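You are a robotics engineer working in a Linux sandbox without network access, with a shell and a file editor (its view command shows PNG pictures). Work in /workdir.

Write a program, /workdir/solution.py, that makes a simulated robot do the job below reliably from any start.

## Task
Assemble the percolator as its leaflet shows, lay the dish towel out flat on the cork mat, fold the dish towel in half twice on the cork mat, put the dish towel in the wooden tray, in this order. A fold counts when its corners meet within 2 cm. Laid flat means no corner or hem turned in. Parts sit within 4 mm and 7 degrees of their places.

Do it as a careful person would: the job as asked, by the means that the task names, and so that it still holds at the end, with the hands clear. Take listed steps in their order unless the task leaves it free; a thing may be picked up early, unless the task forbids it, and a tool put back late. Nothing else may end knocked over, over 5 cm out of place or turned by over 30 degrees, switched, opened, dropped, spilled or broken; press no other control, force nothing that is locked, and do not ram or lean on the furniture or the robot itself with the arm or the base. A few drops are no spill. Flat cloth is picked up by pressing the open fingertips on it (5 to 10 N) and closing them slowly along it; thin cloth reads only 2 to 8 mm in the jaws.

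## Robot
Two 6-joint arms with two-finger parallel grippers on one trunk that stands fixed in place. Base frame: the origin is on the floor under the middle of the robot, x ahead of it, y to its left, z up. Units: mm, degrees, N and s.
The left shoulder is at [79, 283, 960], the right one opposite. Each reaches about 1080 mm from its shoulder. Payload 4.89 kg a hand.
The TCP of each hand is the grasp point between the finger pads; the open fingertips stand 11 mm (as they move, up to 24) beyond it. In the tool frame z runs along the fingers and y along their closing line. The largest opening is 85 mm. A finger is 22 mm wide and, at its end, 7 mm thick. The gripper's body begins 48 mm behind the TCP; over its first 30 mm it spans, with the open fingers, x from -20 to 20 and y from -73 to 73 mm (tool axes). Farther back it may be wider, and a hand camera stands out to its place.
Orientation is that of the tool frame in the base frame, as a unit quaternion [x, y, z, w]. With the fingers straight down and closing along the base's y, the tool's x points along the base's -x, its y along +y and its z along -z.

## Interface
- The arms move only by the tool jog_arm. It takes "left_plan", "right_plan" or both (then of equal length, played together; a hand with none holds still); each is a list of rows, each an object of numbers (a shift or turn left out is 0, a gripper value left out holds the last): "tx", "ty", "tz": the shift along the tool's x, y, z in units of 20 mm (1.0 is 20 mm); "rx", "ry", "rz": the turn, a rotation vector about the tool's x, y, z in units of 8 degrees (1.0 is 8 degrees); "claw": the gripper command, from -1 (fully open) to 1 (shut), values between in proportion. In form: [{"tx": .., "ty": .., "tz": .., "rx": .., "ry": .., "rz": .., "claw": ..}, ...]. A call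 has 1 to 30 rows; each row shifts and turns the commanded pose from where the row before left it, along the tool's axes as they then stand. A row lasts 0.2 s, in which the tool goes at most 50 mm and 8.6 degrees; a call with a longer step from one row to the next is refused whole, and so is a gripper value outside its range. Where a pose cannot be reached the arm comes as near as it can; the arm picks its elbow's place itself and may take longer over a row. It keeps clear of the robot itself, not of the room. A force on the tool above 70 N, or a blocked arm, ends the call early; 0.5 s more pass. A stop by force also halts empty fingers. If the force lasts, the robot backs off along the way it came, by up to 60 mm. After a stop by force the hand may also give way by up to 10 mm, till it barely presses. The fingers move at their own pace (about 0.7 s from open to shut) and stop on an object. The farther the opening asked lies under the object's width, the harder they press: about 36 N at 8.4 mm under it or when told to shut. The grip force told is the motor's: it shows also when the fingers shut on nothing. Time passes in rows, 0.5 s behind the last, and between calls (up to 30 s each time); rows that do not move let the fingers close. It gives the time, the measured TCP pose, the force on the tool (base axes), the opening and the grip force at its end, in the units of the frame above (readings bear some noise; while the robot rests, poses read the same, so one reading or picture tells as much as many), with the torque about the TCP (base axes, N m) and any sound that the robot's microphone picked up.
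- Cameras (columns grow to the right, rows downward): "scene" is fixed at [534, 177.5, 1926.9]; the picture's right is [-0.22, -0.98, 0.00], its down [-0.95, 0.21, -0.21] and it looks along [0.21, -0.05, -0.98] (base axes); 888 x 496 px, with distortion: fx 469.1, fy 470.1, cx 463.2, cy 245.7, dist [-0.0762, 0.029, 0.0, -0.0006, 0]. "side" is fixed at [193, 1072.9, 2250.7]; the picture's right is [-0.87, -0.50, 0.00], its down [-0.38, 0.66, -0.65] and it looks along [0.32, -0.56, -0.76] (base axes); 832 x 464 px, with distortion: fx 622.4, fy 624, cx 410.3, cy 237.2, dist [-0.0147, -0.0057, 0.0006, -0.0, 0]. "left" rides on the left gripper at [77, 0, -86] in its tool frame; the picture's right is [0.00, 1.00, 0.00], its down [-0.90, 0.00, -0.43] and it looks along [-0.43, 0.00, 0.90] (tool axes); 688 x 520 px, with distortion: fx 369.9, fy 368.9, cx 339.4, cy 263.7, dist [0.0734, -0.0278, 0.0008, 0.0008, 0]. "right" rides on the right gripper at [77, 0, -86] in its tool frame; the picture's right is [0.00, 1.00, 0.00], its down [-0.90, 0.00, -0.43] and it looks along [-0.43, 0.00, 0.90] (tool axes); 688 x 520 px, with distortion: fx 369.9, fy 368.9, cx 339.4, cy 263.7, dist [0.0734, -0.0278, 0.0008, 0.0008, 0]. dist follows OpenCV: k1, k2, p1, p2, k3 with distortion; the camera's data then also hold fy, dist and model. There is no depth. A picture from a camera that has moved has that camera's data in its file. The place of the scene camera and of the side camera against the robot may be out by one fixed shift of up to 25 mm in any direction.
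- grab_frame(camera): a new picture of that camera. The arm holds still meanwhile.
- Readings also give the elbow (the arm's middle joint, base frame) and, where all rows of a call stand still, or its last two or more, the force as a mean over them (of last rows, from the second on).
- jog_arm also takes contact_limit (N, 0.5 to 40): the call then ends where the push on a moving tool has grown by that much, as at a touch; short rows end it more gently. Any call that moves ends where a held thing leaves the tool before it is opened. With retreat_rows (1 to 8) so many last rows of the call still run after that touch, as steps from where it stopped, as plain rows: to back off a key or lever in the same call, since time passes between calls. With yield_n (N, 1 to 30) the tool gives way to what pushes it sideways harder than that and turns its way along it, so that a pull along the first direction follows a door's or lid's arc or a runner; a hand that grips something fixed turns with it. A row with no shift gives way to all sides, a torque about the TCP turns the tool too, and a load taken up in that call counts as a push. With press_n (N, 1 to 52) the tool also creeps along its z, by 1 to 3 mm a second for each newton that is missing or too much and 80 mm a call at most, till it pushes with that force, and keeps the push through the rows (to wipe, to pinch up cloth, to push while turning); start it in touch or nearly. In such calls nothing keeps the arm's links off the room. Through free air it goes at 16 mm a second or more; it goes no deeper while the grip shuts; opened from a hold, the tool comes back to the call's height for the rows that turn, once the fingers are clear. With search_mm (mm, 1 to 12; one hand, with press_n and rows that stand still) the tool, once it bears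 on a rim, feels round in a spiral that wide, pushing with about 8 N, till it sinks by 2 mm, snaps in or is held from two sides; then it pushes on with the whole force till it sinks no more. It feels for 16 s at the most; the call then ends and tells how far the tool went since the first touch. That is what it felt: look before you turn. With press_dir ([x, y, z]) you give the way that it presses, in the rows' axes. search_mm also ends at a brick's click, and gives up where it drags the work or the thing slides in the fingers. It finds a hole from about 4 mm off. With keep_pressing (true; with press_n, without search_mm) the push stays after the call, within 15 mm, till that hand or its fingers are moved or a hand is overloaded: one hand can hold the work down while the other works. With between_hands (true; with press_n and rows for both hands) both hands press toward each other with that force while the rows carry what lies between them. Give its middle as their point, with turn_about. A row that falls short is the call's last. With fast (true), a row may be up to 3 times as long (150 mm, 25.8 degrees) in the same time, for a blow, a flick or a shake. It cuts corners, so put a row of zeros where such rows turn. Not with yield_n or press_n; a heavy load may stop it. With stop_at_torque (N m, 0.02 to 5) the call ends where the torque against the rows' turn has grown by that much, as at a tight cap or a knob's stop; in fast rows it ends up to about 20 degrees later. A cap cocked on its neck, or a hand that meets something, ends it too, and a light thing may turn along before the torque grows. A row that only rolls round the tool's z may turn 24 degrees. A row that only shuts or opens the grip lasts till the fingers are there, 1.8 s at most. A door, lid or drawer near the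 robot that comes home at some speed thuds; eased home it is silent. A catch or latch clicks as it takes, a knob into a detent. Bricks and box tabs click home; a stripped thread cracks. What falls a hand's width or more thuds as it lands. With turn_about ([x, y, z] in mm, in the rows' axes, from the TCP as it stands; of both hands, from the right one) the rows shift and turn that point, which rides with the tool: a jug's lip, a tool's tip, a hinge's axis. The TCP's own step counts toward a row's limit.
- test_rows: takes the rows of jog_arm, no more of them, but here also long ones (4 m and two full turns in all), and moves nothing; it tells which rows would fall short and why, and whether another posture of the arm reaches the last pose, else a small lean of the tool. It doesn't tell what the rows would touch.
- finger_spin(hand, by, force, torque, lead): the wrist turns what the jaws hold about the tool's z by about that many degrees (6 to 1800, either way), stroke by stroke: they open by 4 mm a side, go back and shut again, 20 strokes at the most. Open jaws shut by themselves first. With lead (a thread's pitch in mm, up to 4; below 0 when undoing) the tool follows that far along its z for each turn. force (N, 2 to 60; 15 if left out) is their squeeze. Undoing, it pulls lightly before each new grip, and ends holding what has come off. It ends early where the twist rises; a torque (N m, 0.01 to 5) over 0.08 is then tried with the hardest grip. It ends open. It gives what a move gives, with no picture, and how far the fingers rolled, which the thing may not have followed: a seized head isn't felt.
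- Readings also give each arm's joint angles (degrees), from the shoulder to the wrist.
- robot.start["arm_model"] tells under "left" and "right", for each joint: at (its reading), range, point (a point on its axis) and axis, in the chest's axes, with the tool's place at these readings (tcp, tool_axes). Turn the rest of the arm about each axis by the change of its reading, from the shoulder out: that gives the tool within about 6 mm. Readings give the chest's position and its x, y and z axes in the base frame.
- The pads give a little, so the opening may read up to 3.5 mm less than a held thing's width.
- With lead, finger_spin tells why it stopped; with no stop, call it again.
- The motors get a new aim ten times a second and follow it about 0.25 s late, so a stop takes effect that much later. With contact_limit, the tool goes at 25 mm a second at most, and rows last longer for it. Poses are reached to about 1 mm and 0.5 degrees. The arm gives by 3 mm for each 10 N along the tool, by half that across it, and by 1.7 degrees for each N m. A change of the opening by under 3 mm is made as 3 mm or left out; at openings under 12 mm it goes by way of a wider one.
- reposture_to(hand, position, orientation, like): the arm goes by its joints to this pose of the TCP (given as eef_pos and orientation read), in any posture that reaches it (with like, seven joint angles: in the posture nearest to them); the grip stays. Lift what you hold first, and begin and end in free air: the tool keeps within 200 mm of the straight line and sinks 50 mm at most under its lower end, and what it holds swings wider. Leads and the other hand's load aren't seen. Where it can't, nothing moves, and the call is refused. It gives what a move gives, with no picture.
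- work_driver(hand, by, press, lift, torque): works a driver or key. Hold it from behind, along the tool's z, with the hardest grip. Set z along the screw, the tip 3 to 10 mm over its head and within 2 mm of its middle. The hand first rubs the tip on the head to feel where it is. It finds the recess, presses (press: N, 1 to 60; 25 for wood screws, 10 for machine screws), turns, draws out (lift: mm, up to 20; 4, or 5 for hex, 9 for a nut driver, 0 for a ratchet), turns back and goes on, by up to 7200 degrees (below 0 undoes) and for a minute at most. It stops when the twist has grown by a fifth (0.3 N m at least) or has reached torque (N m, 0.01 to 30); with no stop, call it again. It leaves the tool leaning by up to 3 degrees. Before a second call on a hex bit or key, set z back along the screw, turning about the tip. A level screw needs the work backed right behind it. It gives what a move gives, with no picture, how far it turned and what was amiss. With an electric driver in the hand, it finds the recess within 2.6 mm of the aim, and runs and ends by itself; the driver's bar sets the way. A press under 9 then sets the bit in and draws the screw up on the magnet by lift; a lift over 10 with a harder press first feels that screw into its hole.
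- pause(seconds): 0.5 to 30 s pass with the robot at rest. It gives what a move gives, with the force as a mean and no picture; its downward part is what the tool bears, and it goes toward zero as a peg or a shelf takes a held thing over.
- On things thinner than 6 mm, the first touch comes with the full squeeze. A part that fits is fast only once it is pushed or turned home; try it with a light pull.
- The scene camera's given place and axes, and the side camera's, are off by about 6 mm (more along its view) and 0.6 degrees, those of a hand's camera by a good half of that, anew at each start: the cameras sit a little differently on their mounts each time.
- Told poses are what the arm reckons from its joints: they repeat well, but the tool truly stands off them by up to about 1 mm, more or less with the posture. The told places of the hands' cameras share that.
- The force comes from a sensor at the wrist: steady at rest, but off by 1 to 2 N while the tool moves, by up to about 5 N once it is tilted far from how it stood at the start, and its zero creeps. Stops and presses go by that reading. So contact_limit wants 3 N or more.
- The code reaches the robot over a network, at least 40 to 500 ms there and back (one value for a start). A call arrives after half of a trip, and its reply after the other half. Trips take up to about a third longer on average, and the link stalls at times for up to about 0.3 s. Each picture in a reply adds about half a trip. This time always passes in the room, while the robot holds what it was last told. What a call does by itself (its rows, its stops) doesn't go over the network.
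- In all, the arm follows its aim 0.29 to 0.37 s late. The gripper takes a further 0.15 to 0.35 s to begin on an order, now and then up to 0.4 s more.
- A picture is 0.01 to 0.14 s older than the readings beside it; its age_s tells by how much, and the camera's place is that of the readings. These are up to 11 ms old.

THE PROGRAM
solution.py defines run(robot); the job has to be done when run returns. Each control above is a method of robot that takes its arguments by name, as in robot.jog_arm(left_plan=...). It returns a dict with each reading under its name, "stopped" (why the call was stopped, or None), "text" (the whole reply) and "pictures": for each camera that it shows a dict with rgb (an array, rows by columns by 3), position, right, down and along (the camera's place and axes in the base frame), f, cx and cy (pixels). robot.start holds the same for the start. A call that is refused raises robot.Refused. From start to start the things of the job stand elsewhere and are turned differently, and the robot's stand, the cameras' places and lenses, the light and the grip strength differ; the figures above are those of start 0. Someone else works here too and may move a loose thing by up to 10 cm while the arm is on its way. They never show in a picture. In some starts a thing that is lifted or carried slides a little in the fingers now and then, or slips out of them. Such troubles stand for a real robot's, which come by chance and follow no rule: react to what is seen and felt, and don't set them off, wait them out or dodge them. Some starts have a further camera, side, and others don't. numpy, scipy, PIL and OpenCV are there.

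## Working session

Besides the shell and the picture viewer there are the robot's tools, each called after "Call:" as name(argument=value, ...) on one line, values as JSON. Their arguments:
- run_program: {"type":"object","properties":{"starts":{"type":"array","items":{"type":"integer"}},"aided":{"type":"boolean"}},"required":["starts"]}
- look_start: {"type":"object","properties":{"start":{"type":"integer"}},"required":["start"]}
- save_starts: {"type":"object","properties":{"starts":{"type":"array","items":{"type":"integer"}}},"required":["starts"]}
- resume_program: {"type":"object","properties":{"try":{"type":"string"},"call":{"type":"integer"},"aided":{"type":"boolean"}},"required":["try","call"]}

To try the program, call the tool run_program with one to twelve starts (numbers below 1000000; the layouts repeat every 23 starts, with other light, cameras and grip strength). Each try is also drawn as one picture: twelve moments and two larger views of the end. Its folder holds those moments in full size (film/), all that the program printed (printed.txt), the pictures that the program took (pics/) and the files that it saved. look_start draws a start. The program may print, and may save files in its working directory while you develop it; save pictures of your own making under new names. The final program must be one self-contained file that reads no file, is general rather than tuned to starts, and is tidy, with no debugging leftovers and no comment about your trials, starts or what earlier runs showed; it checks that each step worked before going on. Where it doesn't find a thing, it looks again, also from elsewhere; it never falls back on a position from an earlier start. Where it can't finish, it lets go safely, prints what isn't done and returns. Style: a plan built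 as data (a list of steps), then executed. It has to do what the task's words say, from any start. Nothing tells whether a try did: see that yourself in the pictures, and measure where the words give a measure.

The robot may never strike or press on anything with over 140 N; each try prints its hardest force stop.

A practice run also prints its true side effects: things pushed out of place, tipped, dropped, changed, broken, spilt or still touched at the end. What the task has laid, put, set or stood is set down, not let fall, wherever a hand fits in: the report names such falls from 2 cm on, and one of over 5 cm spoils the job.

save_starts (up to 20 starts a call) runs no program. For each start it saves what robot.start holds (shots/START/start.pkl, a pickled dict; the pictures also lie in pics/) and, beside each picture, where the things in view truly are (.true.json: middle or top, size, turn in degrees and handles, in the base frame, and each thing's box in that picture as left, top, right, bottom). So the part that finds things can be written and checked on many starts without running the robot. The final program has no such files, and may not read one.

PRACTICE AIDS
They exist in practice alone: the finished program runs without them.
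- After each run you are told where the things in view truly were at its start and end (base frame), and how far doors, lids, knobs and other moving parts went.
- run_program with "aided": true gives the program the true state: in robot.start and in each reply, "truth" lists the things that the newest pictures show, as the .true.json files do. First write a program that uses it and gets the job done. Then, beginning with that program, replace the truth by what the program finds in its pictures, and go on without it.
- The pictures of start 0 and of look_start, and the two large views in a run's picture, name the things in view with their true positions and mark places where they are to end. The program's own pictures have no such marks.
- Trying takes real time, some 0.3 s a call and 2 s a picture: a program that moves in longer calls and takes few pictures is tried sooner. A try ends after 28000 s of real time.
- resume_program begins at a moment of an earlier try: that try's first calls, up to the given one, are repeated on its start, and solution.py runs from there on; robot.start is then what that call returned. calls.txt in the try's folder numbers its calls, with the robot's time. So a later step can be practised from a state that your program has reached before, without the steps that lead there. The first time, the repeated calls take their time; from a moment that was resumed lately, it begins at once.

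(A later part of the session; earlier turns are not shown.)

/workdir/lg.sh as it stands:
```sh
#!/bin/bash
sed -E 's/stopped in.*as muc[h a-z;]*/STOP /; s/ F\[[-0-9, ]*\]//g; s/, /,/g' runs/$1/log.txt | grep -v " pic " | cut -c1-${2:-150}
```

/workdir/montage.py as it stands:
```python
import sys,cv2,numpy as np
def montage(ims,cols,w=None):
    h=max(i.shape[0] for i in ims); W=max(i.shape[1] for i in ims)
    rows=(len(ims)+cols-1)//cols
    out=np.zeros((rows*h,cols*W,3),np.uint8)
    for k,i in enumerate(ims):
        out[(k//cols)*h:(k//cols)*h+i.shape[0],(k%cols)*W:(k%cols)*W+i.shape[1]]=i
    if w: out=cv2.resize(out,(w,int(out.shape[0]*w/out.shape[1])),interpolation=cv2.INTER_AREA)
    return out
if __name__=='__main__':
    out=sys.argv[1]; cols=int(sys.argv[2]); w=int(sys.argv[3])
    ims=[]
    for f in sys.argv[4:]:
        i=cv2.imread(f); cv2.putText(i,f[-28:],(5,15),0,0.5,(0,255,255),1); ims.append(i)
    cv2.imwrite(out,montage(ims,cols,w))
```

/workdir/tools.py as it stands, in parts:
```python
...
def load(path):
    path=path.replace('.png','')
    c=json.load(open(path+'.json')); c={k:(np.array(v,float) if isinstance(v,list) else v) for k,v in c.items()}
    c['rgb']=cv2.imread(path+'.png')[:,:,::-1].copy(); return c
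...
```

```bash
cd /workdir; ls; ls src runs; cat src/base1.py; cat src/cloth_aided.py; cat src/e6.py
```

```text
lg.sh
mont_runs.py
montage.py
pics
runs
shots
show_truth.py
solution.py
src
start0
tools.py
v
runs:
003_start0
004_start0
005_start0
006_start1
006_start19
006_start22
006_start6
007_start1
007_start19
007_start20
007_start3
007_start6
007_start8
008_start3
009_start3
010_start3
011_start3

src:
base0.py
base1.py
cloth_aided.py
e1.py
e2.py
e3.py
e4.py
e5.py
e6.py
e7.py
import numpy as np, cv2, time, pickle
from scipy.spatial.transform import Rotation as Rot, Slerp
SIDE = dict(left=1, right=-1); OTHER = dict(left='right', right='left')
DOWN = np.array([[-1., 0, 0], [0, 1, 0], [0, 0, -1]])
UP = np.array([0, 0, 1.])
def rz(d): return Rot.from_euler('z', d, degrees=True).as_matrix()
def ry(d): return Rot.from_euler('y', d, degrees=True).as_matrix()
def rx(d): return Rot.from_euler('x', d, degrees=True).as_matrix()
def aim(az=0, tilt=0, roll=0): return rz(az) @ DOWN @ ry(-tilt) @ rz(roll)
def claw(w): return float(np.clip(1 - 2 * w / 85.0, -1, 1))
def unit(v): v = np.asarray(v, float); return v / np.linalg.norm(v)
CAM_AT = np.array([77., 0, -86]); CAM_AX = np.array([-0.431, 0, 0.902])
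def view(target, R, dist): return np.array(target) - R @ (CAM_AT + dist * CAM_AX), R
def stretch(h, p, R):
    s = SIDE[h]; w2 = np.array(p) - 242 * R[:, 2] - [60, 420 * s, 960]
    a = np.arctan2(w2[1], w2[0]) + s * np.arcsin(133.5 / np.hypot(*w2[:2]))
    ax = np.array([-np.sin(a), np.cos(a), 0]); d5 = np.cross(R[:, 2], ax)
    w1 = w2 - 100 * unit(d5); w1 -= ax * (w1 @ ax)
    return np.linalg.norm(w1), np.linalg.norm(d5)
LOG = []
def log(*a):
    with open('log.txt', 'a') as f: print(*a, file=f)
class Bot:
    def __init__(s, robot):
        s.r = robot; s.last = robot.start; s.n = 0; s.t0 = time.time()
    def pos(s, h): return np.array(s.last[h + '_eef_pos'], float)
    def rot(s, h): return Rot.from_quat(s.last[h + '_orientation']).as_matrix()
    def w(s, h): return s.last[h + '_width']
    def move(s, step=45, ramp=1, tail=0, opts={}, open={}, **ways):
        W = {}
        for h, g in ways.items():
            g = [g] if isinstance(g, tuple) else g
            W[h] = [(s.pos(h), s.rot(h))]
            for p, R in g: W[h].append((W[h][-1][0] if p is None else np.array(p, float), W[h][-1][1] if R is None else R))
        m = len(next(iter(W.values())))
        cost = [max(max(np.linalg.norm(w[k + 1][0] - w[k][0]) / step, np.degrees(Rot.from_matrix(w[k][1].T @ w[k + 1][1]).magnitude()) / 8.3, 1e-3) for w in W.values()) for k in range(m - 1)]
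        knots = np.concatenate([[0], np.cumsum(cost)])
        n = int(np.ceil(knots[-1]))
        u = np.concatenate([[0], np.cumsum(np.convolve(np.ones(n), np.ones(ramp)))]); u = np.clip(u / u[-1] * knots[-1], 0, knots[-1])
        P = {}
        for h, w in W.items():
            pts = np.stack([np.interp(u, knots, [q[0][i] for q in w]) for i in range(3)], 1)
            Rs = Slerp(knots, Rot.from_matrix([q[1] for q in w]))(u)
            t = Rs[:-1].inv().apply(np.diff(pts, axis=0)) / 20; r = (Rs[:-1].inv() * Rs[1:]).as_rotvec(degrees=True) / 8
            P[h + '_plan'] = [dict(zip(('tx', 'ty', 'tz', 'rx', 'ry', 'rz'), map(float, v))) for v in np.hstack([t, r])] + [dict(tx=0.0) for _ in range(tail)]
            if h in open: P[h + '_plan'][0]['claw'] = claw(open[h])
        for i in range(0, len(u) - 1 + tail, 30):
            s.jog('move', **{k: v[i:i + 30] for k, v in P.items()}, **opts)
            if s.last['stopped']: break
        for h, w in W.items():
            e = np.linalg.norm(s.pos(h) - w[-1][0])
            if e > 4 and not opts: log('   SHORT', h, round(e), '')
    def jog(s, what, **a):
        s.last = s.r.jog_arm(**a); s.n += 1; s.say(what)
    def say(s, what):
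        L = s.last; st = (L['stopped'] or '')[:90]
        log(s.n, what, 'r%.0f' % (time.time() - s.t0), 't', L['time_s'], st, *[f"{h[0]}:{np.round(L[h+'_eef_pos']).astype(int).tolist()} F{np.round(L[h+'_ft_force']).astype(int).tolist()} w{L[h+'_width']}" for h in ('left', 'right')])
    def thing(s, n):
        for t in s.last.get('truth', []):
            if t['name'] == n: return t
    def tt(s, tag=''):
        t = s.thing('dish towel'); log('   towel', tag, np.array(t['own_corners']).astype(int).tolist(), t.get('lies_open'), t['top_z']); return np.array(t['own_corners'])
    def pinch(s, hands, w0, n=6, force=7):
        rows = [dict(tx=0.0)] + [dict(claw=claw(w), tx=0.002 * (-1) ** k) for k, w in enumerate(list(np.linspace(w0, 13, int(w0 / 6))[1:]) + [0] * 4)]
        s.jog('pinch', **{h + '_plan': rows for h in hands}, press_n=force)
    def grip(s, **ws): s.jog('grip', **{h + '_plan': [dict(claw=claw(w))] for h, w in ws.items()})
    def pause(s, t): s.last = s.r.pause(seconds=t); s.n += 1
    def pic(s, cam):
        r = s.r.grab_frame(camera=cam); s.n += 1
        if 'truth' in r: s.last['truth'] = r['truth']
        log(s.n, 'pic', cam)
        return r['pictures'][cam]
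def hold(h, tilt, az=0): return aim(az, tilt, 90 * SIDE[h])
Z0 = 744
def yaw_of(v): return float(np.degrees(np.arctan2(v[1], v[0])))
def rect(b):
    C = b.tt(); i = np.argsort(C[:, 1]); L = C[i[2:]]; R = C[i[:2]]
    L = L[np.argsort(L[:, 0])]; R = R[np.argsort(R[:, 0])]
    return dict(left=L, right=R)
def pinch_pair(b, P, n, w0=36, tail=6, side=16, force=7):
    """P: corners by hand, n: outward normal"""
    e = unit((P['left'] - P['right']) * [1, 1, 0]); az = yaw_of(np.cross(e, UP))
    G = {}
    for h in SIDE:
        p = P[h] - SIDE[h] * side * e - (tail + w0 / 2) * n; G[h] = p
    b.move(**{h: ([G[h][0], G[h][1], 800], hold(h, 0, az)) for h in SIDE}, open=dict(left=w0, right=w0))
    b.pic('left'); b.pic('right')
    b.move(**{h: ([G[h][0], G[h][1], 771], hold(h, 0, az)) for h in SIDE})
    b.pinch(list(SIDE), w0, n=4, force=force); b.pic('left'); b.pic('right'); b.tt('pinched')
    assert min(b.w('left'), b.w('right')) > 0.8
    return G
def overview(b, y0):
    b.move(left=view([770, y0 + 130, 744], aim(-10, -5), 400), right=view([770, y0 - 130, 744], aim(10, -5), 400), open=dict(left=85, right=85))
    b.pic('left'); b.pic('right'); b.tt('over')
def both(f): return {h: f(h, SIDE[h]) for h in SIDE}
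def fold1(b, y0):
    Q = rect(b); M = {h: Q[h].mean(0) for h in SIDE}
    e = unit((M['left'] - M['right']) * [1, 1, 0]); n = np.cross(e, UP)
    G = pinch_pair(b, M, n, w0=40, tail=-20); E = 390
    b.move(**both(lambda h, s: ([830, y0 + s * E / 2, 915], hold(h, 0))), ramp=2, tail=2); b.tt('hang1')
    b.move(**both(lambda h, s: [([780, y0 + s * E / 2, 880], hold(h, 10)), ([690, y0 + s * E / 2, 790], hold(h, 35)), ([660, y0 + s * E / 2, 772], hold(h, 40))]), ramp=2, step=30)
    b.tt('laid1'); b.pic('left'); b.pic('right')
    b.move(**both(lambda h, s: (b.pos(h) + [0, 0, 5], None)), open=dict(left=20, right=20), tail=2); b.tt('opened')
    b.move(**both(lambda h, s: [(b.pos(h) + [-25, 0, 10], None), (b.pos(h) + [-40, 0, 50], None)])); b.pic('left'); b.pic('right')
    overview(b, y0)
def fold2(b, y0, w0=60, force=8):
    C = b.tt(); e = unit((C[C[:, 1] > y0].mean(0) - C[C[:, 1] < y0].mean(0)) * [1, 1, 0]); n = np.cross(e, UP)
    c = C.mean(0) - 68 * n; az = yaw_of(n)
    b.move(left=([560, y0 + 380, 1050], None), right=([c[0], c[1], 800], aim(az)), open=dict(right=w0)); b.pic('right')
    b.move(right=([c[0], c[1], 770], None))
    b.pinch(['right'], w0, force=force); b.pic('right'); b.tt('pinched2')
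    b.move(right=([c[0] + 20, c[1], 985], None), ramp=2, tail=2); b.tt('hang2'); b.pic('left'); b.pic('scene')
    b.move(right=([c[0] + 170, c[1], 985], hold('right', 0)), left=view([850, c[1], 880], aim(-40, 50), 300), ramp=4, tail=2); b.tt('hang2'); b.pic('left')
    b.move(right=[([820, c[1], 935], hold('right', 10)), ([690, c[1], 795], hold('right', 35)), ([655, c[1], 775], hold('right', 40))], left=[(None, None), ([560, y0 + 380, 1050], None), (None, None)], ramp=2, step=30)
    b.tt('laid2'); b.pic('right')
    b.move(right=(b.pos('right') + [0, 0, 6], None), open=dict(right=28), tail=2); b.tt('opened')
    b.move(right=[(b.pos('right') + [-25, 0, 10], None), (b.pos('right') + [-40, 0, 50], None)]); b.pic('right')
    overview(b, y0)
def run(robot):
    b = Bot(robot); y0 = 30
    b.pause(0.5)
    Q = rect(b); P = {h: Q[h][1] for h in SIDE}
    e = unit((P['left'] - P['right']) * [1, 1, 0]); n = np.cross(e, UP)
    G = pinch_pair(b, P, n); E = 420 - 32 + 2
    b.move(**both(lambda h, s: [(G[h] + [-20, 0, 80], None), ([640, y0 + s * E / 2, 1060], hold(h, 0))]), ramp=3, tail=1)
    b.tt('hang'); assert not b.last['stopped']
    b.move(**both(lambda h, s: [([600, y0 + s * E / 2, 1035], None), ([860, y0 + s * E / 2, 815], hold(h, 0 if s > 0 else 25)), ([915, y0 + s * E / 2, 792 if s > 0 else 784], None)]), ramp=2, step=35)
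    b.tt('laid'); b.pic('left'); b.pic('right')
    b.grip(left=50, right=40); b.tt('opened'); b.pic('left'); b.pic('right')
    b.move(**both(lambda h, s: (b.pos(h) + [0, 0, 40], None))); b.pic('left'); b.pic('right'); b.tt('up')
    Q = rect(b); P = {h: Q[h][0] for h in SIDE}
    e = unit((P['left'] - P['right']) * [1, 1, 0]); n = -np.cross(e, UP)
    G = pinch_pair(b, P, n, tail=10)
    b.move(**both(lambda h, s: (b.pos(h) + [-30, 0, 8], None)), step=15); b.tt('dragged')
    b.move(**both(lambda h, s: (b.pos(h) + [0, 0, -8 if s > 0 else 8], None)))
    b.move(**both(lambda h, s: (b.pos(h) + [-20 if s > 0 else 0, 0, 0], None)), step=5, open=dict(left=40, right=40)); b.tt('opened'); b.pic('left'); b.pic('right')
    b.move(**both(lambda h, s: (b.pos(h) + [0, 0, 40], None))); b.pic('left'); b.pic('right')
    overview(b, y0)
    fold1(b, y0)
    fold2(b, y0)
```

```bash
cd /workdir; ./lg.sh 011_start3 160; ls runs/011_start3 runs/011_start3/pics; cat mont_runs.py; cat tools.py
```

```text
   towel  [[929,-162,745],[633,-163,745],[614,224,766],[873,250,745]] 0.91 770.0
2 move r4 t 91.0  l:[852,228,800] w35.9 r:[903,-150,799] w36.3
5 move r8 t 93.0  l:[851,231,772] w35.9 r:[903,-149,771] w36.3
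6 pinch r20 t 97.7  l:[851,231,770] w2.3 r:[903,-149,769] w2.3
   towel pinched [[906,-164,744],[652,-176,745],[598,221,748],[863,249,745]] 0.89 763.0
9 move r35 t 101.6  l:[641,224,1057] w2.3 r:[642,-166,1057] w2.3
   towel hang [[642,-179,1030],[630,-170,782],[616,239,779],[646,239,1019]] 0.07 1044.0
10 move r45 t 105.3  l:[915,226,792] w2.3 r:[914,-166,783] w2.3
   towel laid [[926,-178,759],[676,-173,745],[665,235,751],[922,240,754]] 0.87 779.0
13 grip r55 t 107.8  l:[915,226,793] w49.9 r:[914,-166,784] w40.6
   towel opened [[963,-176,745],[677,-173,745],[667,235,751],[957,226,745]] 0.93 767.0
16 move r60 t 109.5  l:[915,226,832] w49.9 r:[915,-166,824] w40.6
   towel up [[963,-176,745],[677,-173,745],[667,235,751],[957,226,745]] 0.93 767.0
   towel  [[963,-176,745],[677,-173,745],[667,235,751],[957,226,745]] 0.93 767.0
19 move r66 t 112.1  l:[696,220,801] w35.9 r:[704,-155,800] w36.3
22 move r72 t 113.8  l:[696,220,771] w35.9 r:[705,-157,770] w36.3
23 pinch r96 t 122.1  l:[696,220,770] w2.7 r:[705,-156,770] w2.3
   towel pinched [[950,-179,745],[689,-172,745],[683,236,745],[944,235,745]] 0.91 764.0
26 move r108 t 124.1  l:[665,220,774] w2.7 r:[675,-157,774] w2.3
   towel dragged [[922,-180,745],[653,-158,745],[651,236,745],[918,233,745]] 0.91 767.0
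27 move r111 t 125.3  l:[666,220,770] w2.7 r:[675,-157,783] w2.3
28 move r115 t 126.9  l:[646,220,768] w40.2 r:[675,-157,783] w40.6
   towel opened [[921,-177,745],[636,-175,745],[619,235,745],[915,234,745]] 0.96 754.0
31 move r121 t 128.6  l:[645,220,806] w40.2 r:[674,-157,822] w40.6
34 move r132 t 132.1  l:[701,172,1026] w85.0 r:[700,-112,1026] w85.0
   towel over [[921,-176,745],[636,-175,745],[620,234,746],[914,235,745]] 0.97 754.0
   towel  [[921,-176,745],[636,-175,745],[620,234,746],[914,235,745]] 0.97 754.0
37 move r141 t 135.6  l:[768,219,800] w40.2 r:[777,-159,800] w40.2
40 move r148 t 137.2  l:[767,218,771] w40.2 r:[778,-160,771] w40.2
41 pinch r179 t 147.9  l:[768,218,770] w2.3 r:[779,-159,769] w2.3
   towel pinched [[906,-178,745],[651,-178,745],[638,238,746],[897,237,745]] 0.88 766.0
44 move r196 t 150.8  l:[829,224,912] w2.3 r:[830,-165,912] w2.3
   towel hang1 [[835,-180,760],[834,-172,758],[831,239,755],[835,233,756]] 0.07 902.0
45 move r211 t 153.6  l:[661,226,772] w2.3 r:[660,-165,772] w2.3
   towel laid1 [[803,-178,745],[806,-172,745],[806,240,745],[808,233,749]] 0.5 764.0
48 move r223 t 155.7  l:[661,227,777] w20.3 r:[661,-166,777] w20.3
   towel opened [[804,-180,745],[806,-174,745],[806,236,745],[808,229,749]] 0.49 760.0
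49 move r229 t 157.0  l:[620,227,827] w20.3 r:[620,-166,827] w20.3
52 move r237 t 160.7  l:[701,171,1026] w85.0 r:[699,-111,1026] w85.0
   towel over [[804,-180,745],[806,-174,745],[806,236,745],[808,229,749]] 0.49 754.0
   towel  [[804,-180,745],[806,-174,745],[806,236,745],[808,229,749]] 0.49 754.0
55 move r242 t 163.6  l:[561,411,1049] w85.0 r:[737,28,800] w60.5
57 move r246 t 164.9  l:[561,410,1049] w85.0 r:[738,28,770] w60.5
58 pinch r294 t 175.4  l:[561,410,1049] w85.0 r:[739,28,770] w3.5
   towel pinched2 [[804,-152,745],[807,-146,745],[804,213,745],[806,202,750]] 0.43 778.0
60 move r314 t 178.2  l:[561,410,1049] w85.0 r:[759,28,980] w3.5
   SHORT right 5 
   towel hang2 [[806,1,774],[808,2,777],[842,38,780],[839,55,791]] 0.07 983.0
63 move r329 t 181.2  l:[638,275,1004] w85.0 r:[823,27,981] w3.5
   SHORT right 85 
   SHORT left 162 
   towel hang2 [[873,39,774],[872,41,776],[883,83,780],[864,101,792]] 0.07 983.0
65 move r357 t 185.4  l:[560,411,1049] w85.0 r:[654,29,776] w3.5
   towel laid2 [[851,80,749],[844,85,749],[835,110,746],[808,116,745]] 0.25 778.0
67 move r366 t 187.2  l:[560,411,1049] w85.0 r:[654,29,781] w27.7
   towel opened [[854,79,751],[847,85,749],[841,110,750],[819,115,745]] 0.26 778.0
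68 move r370 t 188.5  l:[560,411,1049] w85.0 r:[614,29,832] w27.7
70 move r377 t 191.9  l:[700,172,1027] w85.0 r:[700,-111,1027] w84.6
   towel over [[854,79,751],[847,85,749],[841,110,750],[819,115,745]] 0.26 778.0
runs/011_start3:
calls.txt
film
film.png
log.txt
pics
printed.txt
solution.py

runs/011_start3/pics:
066_scene.json
066_scene.png
069_left.json
069_left.png
070_right.json
070_right.png
075_left.json
075_left.png
076_right.json
076_right.png
080_left.json
080_left.png
081_right.json
081_right.png
083_left.json
083_left.png
084_right.json
084_right.png
086_left.json
086_left.png
087_right.json
087_right.png
090_left.json
090_left.png
091_right.json
091_right.png
095_left.json
095_left.png
096_right.json
096_right.png
100_left.json
100_left.png
101_right.json
101_right.png
104_left.json
104_left.png
105_right.json
105_right.png
107_left.json
107_left.png
108_right.json
108_right.png
111_left.json
111_left.png
112_right.json
112_right.png
116_left.json
116_left.png
117_right.json
117_right.png
120_left.json
120_left.png
121_right.json
121_right.png
125_left.json
125_left.png
126_right.json
126_right.png
128_left.json
128_left.png
129_right.json
129_right.png
131_right.json
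131_right.png
136_right.json
136_right.png
138_left.json
138_left.png
139_scene.json
139_scene.png
141_left.json
141_left.png
143_right.json
143_right.png
147_right.json
147_right.png
149_left.json
149_left.png
150_right.json
150_right.png
import sys,glob,cv2,numpy as np
from montage import montage
# usage: out width  runs(comma) cam:idx ...   idx counts the pictures of that cam (negative from the end)
w=int(sys.argv[1]); runs=sys.argv[2].split(','); ims=[]
for r in runs:
    for spec in sys.argv[3:]:
        cam,idx=spec.split(':'); fs=sorted(glob.glob(f'runs/{r}/pics/*_{cam}.png'))
        try: f=fs[int(idx)]; i=cv2.imread(f)
        except Exception: f='none'; i=np.zeros((520,688,3),np.uint8)
        if cam in('left','right'): i=i[::-1,::-1].copy()
        else: i=cv2.resize(i[:,(i.shape[1]-int(i.shape[0]*688/520))//2:][:,:int(i.shape[0]*688/520)],(688,520))
        cv2.putText(i,r+' '+f.split('/')[-1],(5,25),0,0.9,(0,255,255),2); ims.append(i)
cv2.imwrite('v/m.png',montage(ims,len(sys.argv)-3,w))
import json,cv2,numpy as np
def load(path):
    path=path.replace('.png','')
    c=json.load(open(path+'.json')); c={k:(np.array(v,float) if isinstance(v,list) else v) for k,v in c.items()}
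    c['rgb']=cv2.imread(path+'.png')[:,:,::-1].copy(); return c
def proj(c,P):
    P=np.asarray(P,float); d=P-c['position']
    z=d@c['along']; x=d@c['right']/z; y=d@c['down']/z
    k1,k2,p1,p2,k3=c['dist']; r=x*x+y*y; f=1+r*(k1+r*(k2+r*k3))
    return np.stack([c['cx']+c['f']*(x*f+2*p1*x*y+p2*(r+2*x*x)), c['cy']+c['fy']*(y*f+p1*(r+2*y*y)+2*p2*x*y)],-1)
def ortho(c,cx,cy,z,half,res):
    n=int(2*half/res); g=(np.arange(n)-n/2)*res
    X,Y=np.meshgrid(cx-g,cy-g,indexing='ij')
    uv=proj(c,np.stack([X,Y,np.full_like(X,z)],-1)).astype(np.float32)
    return cv2.remap(c['rgb'],uv[...,0],uv[...,1],cv2.INTER_CUBIC)
```

```bash
cd /workdir; python3 - <<'E'
import cv2,glob
from montage import montage
def m(names,out,n=4,w=1900,run='011_start3'):
    ims=[]
    for k in names:
        f=glob.glob(f'runs/{run}/pics/{k:03d}_*.png')[0]; i=cv2.imread(f)
        if 'left' in f or 'right' in f: i=i[::-1,::-1].copy()
        else: i=cv2.resize(i,(688,520))
        cv2.putText(i,f.split('/')[-1],(5,25),0,0.9,(0,255,255),2); ims.append(i)
    cv2.imwrite(out,montage(ims,n,w))
m([107,108,120,121,125,126,128,129,131,136,138,139,141,143,149,150],'v/m.png')
E
ls runs/011_start3/pics/*.png | tr '\n' ' ' | sed 's#runs/011_start3/pics/##g'
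```

```text
066_scene.png 069_left.png 070_right.png 075_left.png 076_right.png 080_left.png 081_right.png 083_left.png 084_right.png 086_left.png 087_right.png 090_left.png 091_right.png 095_left.png 096_right.png 100_left.png 101_right.png 104_left.png 105_right.png 107_left.png 108_right.png 111_left.png 112_right.png 116_left.png 117_right.png 120_left.png 121_right.png 125_left.png 126_right.png 128_left.png 129_right.png 131_right.png 136_right.png 138_left.png 139_scene.png 141_left.png 143_right.png 147_right.png 149_left.png 150_right.png 
```

View /workdir/v/m.png

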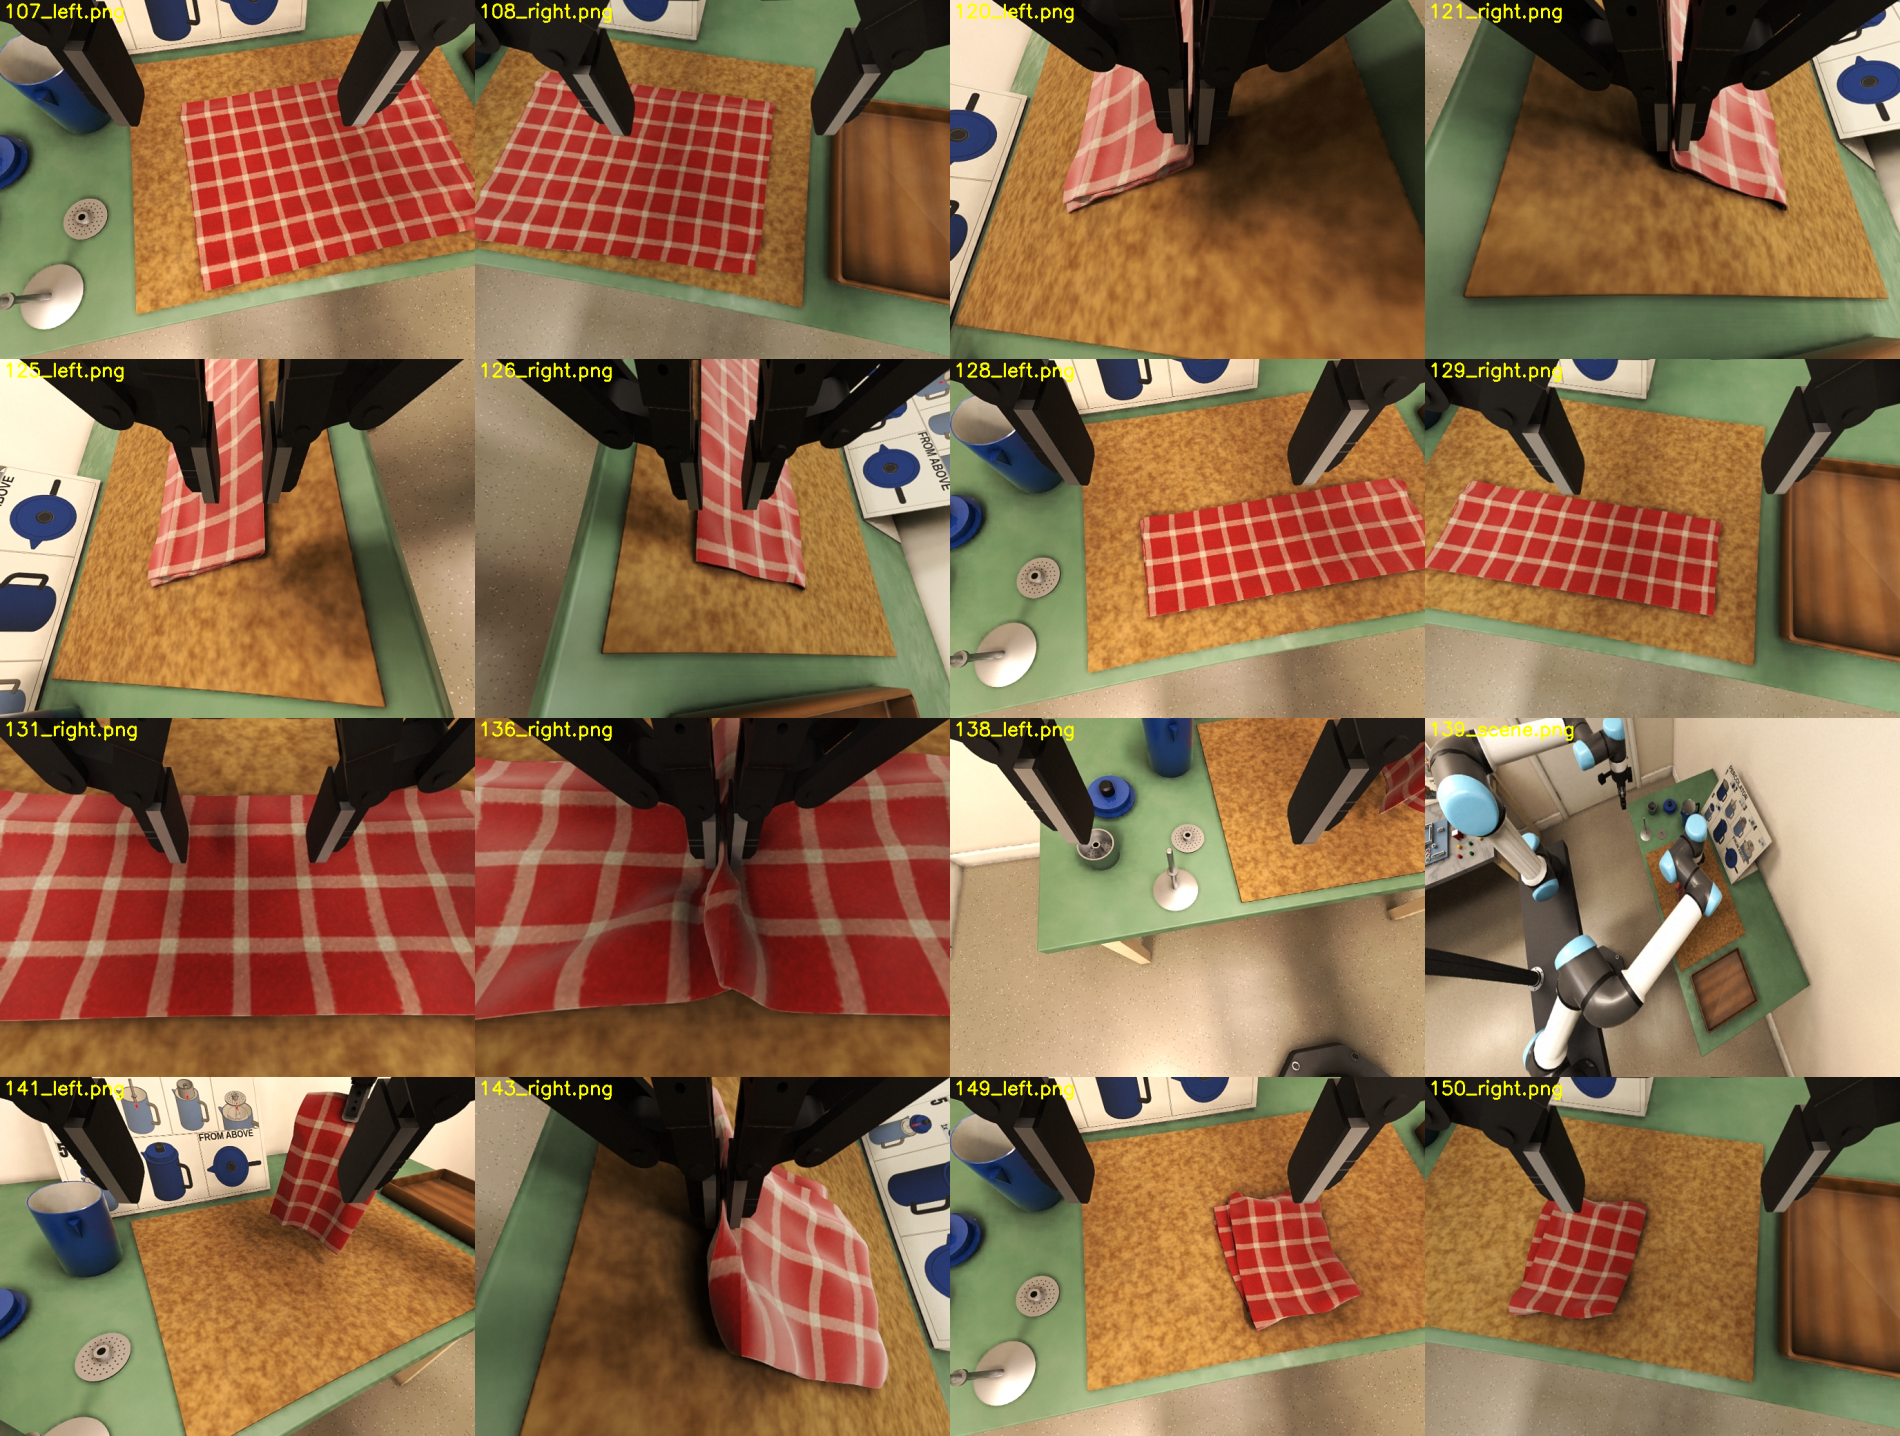

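```bash
cd /workdir; sed -n '95,112p' runs/011_start3/calls.txt | cut -c1-150; python3 - <<'E'
import json,glob,numpy as np
for n in range(23):
    T={}
    for f in glob.glob(f'shots/{n}/pics/*.true.json'):
        d=json.load(open(f)); d=d if isinstance(d,list) else d.get('things',d)
        for t in d: T[t['name']]=t
    if n==0: print({k:list(v.keys()) for k,v in T.items()})
    def c(k):
        for kk,v in T.items():
            if k in kk: return np.round(v.get('middle',v.get('top',[0,0,0]))[:2]).astype(int).tolist(), int(v.get('turn_deg',v.get('turn',0)) or 0)
    print(n,*[f'{k}:{c(k)}' for k in('mat','pot','stem','basket','spreader','lid','towel','tray')])
E
```

```text
95 150.8 s jog_arm
96 153.6 s jog_arm
97 153.8 s grab_frame
98 154.1 s grab_frame
99 155.7 s jog_arm
100 157.0 s jog_arm
101 157.2 s grab_frame
102 157.5 s grab_frame
103 160.7 s jog_arm
104 160.9 s grab_frame
105 161.2 s grab_frame
106 163.6 s jog_arm
107 163.8 s grab_frame
108 164.9 s jog_arm
109 175.4 s jog_arm
110 175.6 s grab_frame
111 178.2 s jog_arm
112 178.4 s grab_frame
{'coffee pot': ['name', 'centre', 'size', 'yaw', 'tilt', 'foot_top_z', 'box'], 'pump stem': ['name', 'centre', 'size', 'yaw', 'tilt', 'foot_top_z', 'box'], 'coffee basket': ['name', 'centre', 'size', 'yaw', 'tilt', 'foot_top_z', 'box'], 'spreader plate': ['name', 'centre', 'size', 'yaw', 'tilt', 'foot_top_z', 'box'], 'coffee pot lid': ['name', 'centre', 'size', 'yaw', 'tilt', 'foot_top_z', 'box'], 'dish towel': ['name', 'centre', 'corners', 'top_z', 'own_corners', 'lies_open', 'box'], 'cork mat': ['name', 'top', 'size', 'yaw'], 'wooden tray': ['name', 'top', 'size', 'yaw']}
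0 mat:([810, -10], 0) pot:([0, 0], 0) stem:([0, 0], 0) basket:([0, 0], 0) spreader:([0, 0], 0) lid:([0, 0], 0) towel:([0, 0], 0) tray:([790, -433], 0)
1 mat:([810, -10], 0) pot:([0, 0], 0) stem:([0, 0], 0) basket:([0, 0], 0) spreader:([0, 0], 0) lid:([0, 0], 0) towel:([0, 0], 0) tray:([790, -433], 0)
2 mat:([810, 40], 0) pot:([0, 0], 0) stem:([0, 0], 0) basket:([0, 0], 0) spreader:([0, 0], 0) lid:([0, 0], 0) towel:([0, 0], 0) tray:([790, -383], 0)
3 mat:([810, 40], 0) pot:([0, 0], 0) stem:([0, 0], 0) basket:([0, 0], 0) spreader:([0, 0], 0) lid:([0, 0], 0) towel:([0, 0], 0) tray:([790, -383], 0)
4 mat:([810, -10], 0) pot:([0, 0], 0) stem:([0, 0], 0) basket:([0, 0], 0) spreader:([0, 0], 0) lid:([0, 0], 0) towel:([0, 0], 0) tray:([790, -433], 0)
5 mat:([810, -10], 0) pot:([0, 0], 0) stem:([0, 0], 0) basket:([0, 0], 0) spreader:([0, 0], 0) lid:([0, 0], 0) towel:([0, 0], 0) tray:([790, -433], 0)
6 mat:([810, 90], 0) pot:([0, 0], 0) stem:([0, 0], 0) basket:([0, 0], 0) spreader:([0, 0], 0) lid:([0, 0], 0) towel:([0, 0], 0) tray:([790, -333], 0)
7 mat:([810, 40], 0) pot:([0, 0], 0) stem:([0, 0], 0) basket:([0, 0], 0) spreader:([0, 0], 0) lid:([0, 0], 0) towel:([0, 0], 0) tray:([790, -383], 0)
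8 mat:([810, 90], 0) pot:([0, 0], 0) stem:([0, 0], 0) basket:([0, 0], 0) spreader:([0, 0], 0) lid:([0, 0], 0) towel:([0, 0], 0) tray:([790, -333], 0)
9 mat:([810, -10], 0) pot:([0, 0], 0) stem:([0, 0], 0) basket:([0, 0], 0) spreader:([0, 0], 0) lid:([0, 0], 0) towel:([0, 0], 0) tray:([790, -433], 0)
10 mat:([810, -10], 0) pot:([0, 0], 0) stem:([0, 0], 0) basket:([0, 0], 0) spreader:([0, 0], 0) lid:([0, 0], 0) towel:([0, 0], 0) tray:([790, -433], 0)
11 mat:([810, -10], 0) pot:([0, 0], 0) stem:([0, 0], 0) basket:([0, 0], 0) spreader:([0, 0], 0) lid:([0, 0], 0) towel:([0, 0], 0) tray:([790, -433], 0)
12 mat:([810, -10], 0) pot:([0, 0], 0) stem:([0, 0], 0) basket:([0, 0], 0) spreader:([0, 0], 0) lid:([0, 0], 0) towel:([0, 0], 0) tray:([790, -433], 0)
13 mat:([810, -10], 0) pot:([0, 0], 0) stem:([0, 0], 0) basket:([0, 0], 0) spreader:([0, 0], 0) lid:([0, 0], 0) towel:([0, 0], 0) tray:([790, -433], 0)
14 mat:([810, -60], 0) pot:([0, 0], 0) stem:([0, 0], 0) basket:([0, 0], 0) spreader:([0, 0], 0) lid:([0, 0], 0) towel:([0, 0], 0) tray:([0, 0], 0)
15 mat:([810, -10], 0) pot:([0, 0], 0) stem:([0, 0], 0) basket:([0, 0], 0) spreader:([0, 0], 0) lid:([0, 0], 0) towel:([0, 0], 0) tray:([790, -433], 0)
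16 mat:([810, -10], 0) pot:([0, 0], 0) stem:([0, 0], 0) basket:([0, 0], 0) spreader:([0, 0], 0) lid:([0, 0], 0) towel:([0, 0], 0) tray:([790, -433], 0)
17 mat:([810, 90], 0) pot:([0, 0], 0) stem:([0, 0], 0) basket:([0, 0], 0) spreader:([0, 0], 0) lid:([0, 0], 0) towel:([0, 0], 0) tray:([790, -333], 0)
18 mat:([810, -10], 0) pot:([0, 0], 0) stem:([0, 0], 0) basket:([0, 0], 0) spreader:([0, 0], 0) lid:([0, 0], 0) towel:([0, 0], 0) tray:([790, -433], 0)
19 mat:([810, -110], 0) pot:([0, 0], 0) stem:([0, 0], 0) basket:([0, 0], 0) spreader:([0, 0], 0) lid:([0, 0], 0) towel:([0, 0], 0) tray:([0, 0], 0)
20 mat:([810, -110], 0) pot:([0, 0], 0) stem:([0, 0], 0) basket:([0, 0], 0) spreader:([0, 0], 0) lid:([0, 0], 0) towel:([0, 0], 0) tray:([790, -533], 0)
21 mat:([810, -10], 0) pot:([0, 0], 0) stem:([0, 0], 0) basket:([0, 0], 0) spreader:([0, 0], 0) lid:([0, 0], 0) towel:([0, 0], 0) tray:([790, -433], 0)
22 mat:([810, -110], 0) pot:([0, 0], 0) stem:([0, 0], 0) basket:([0, 0], 0) spreader:([0, 0], 0) lid:([0, 0], 0) towel:([0, 0], 0) tray:([790, -533], 0)
```

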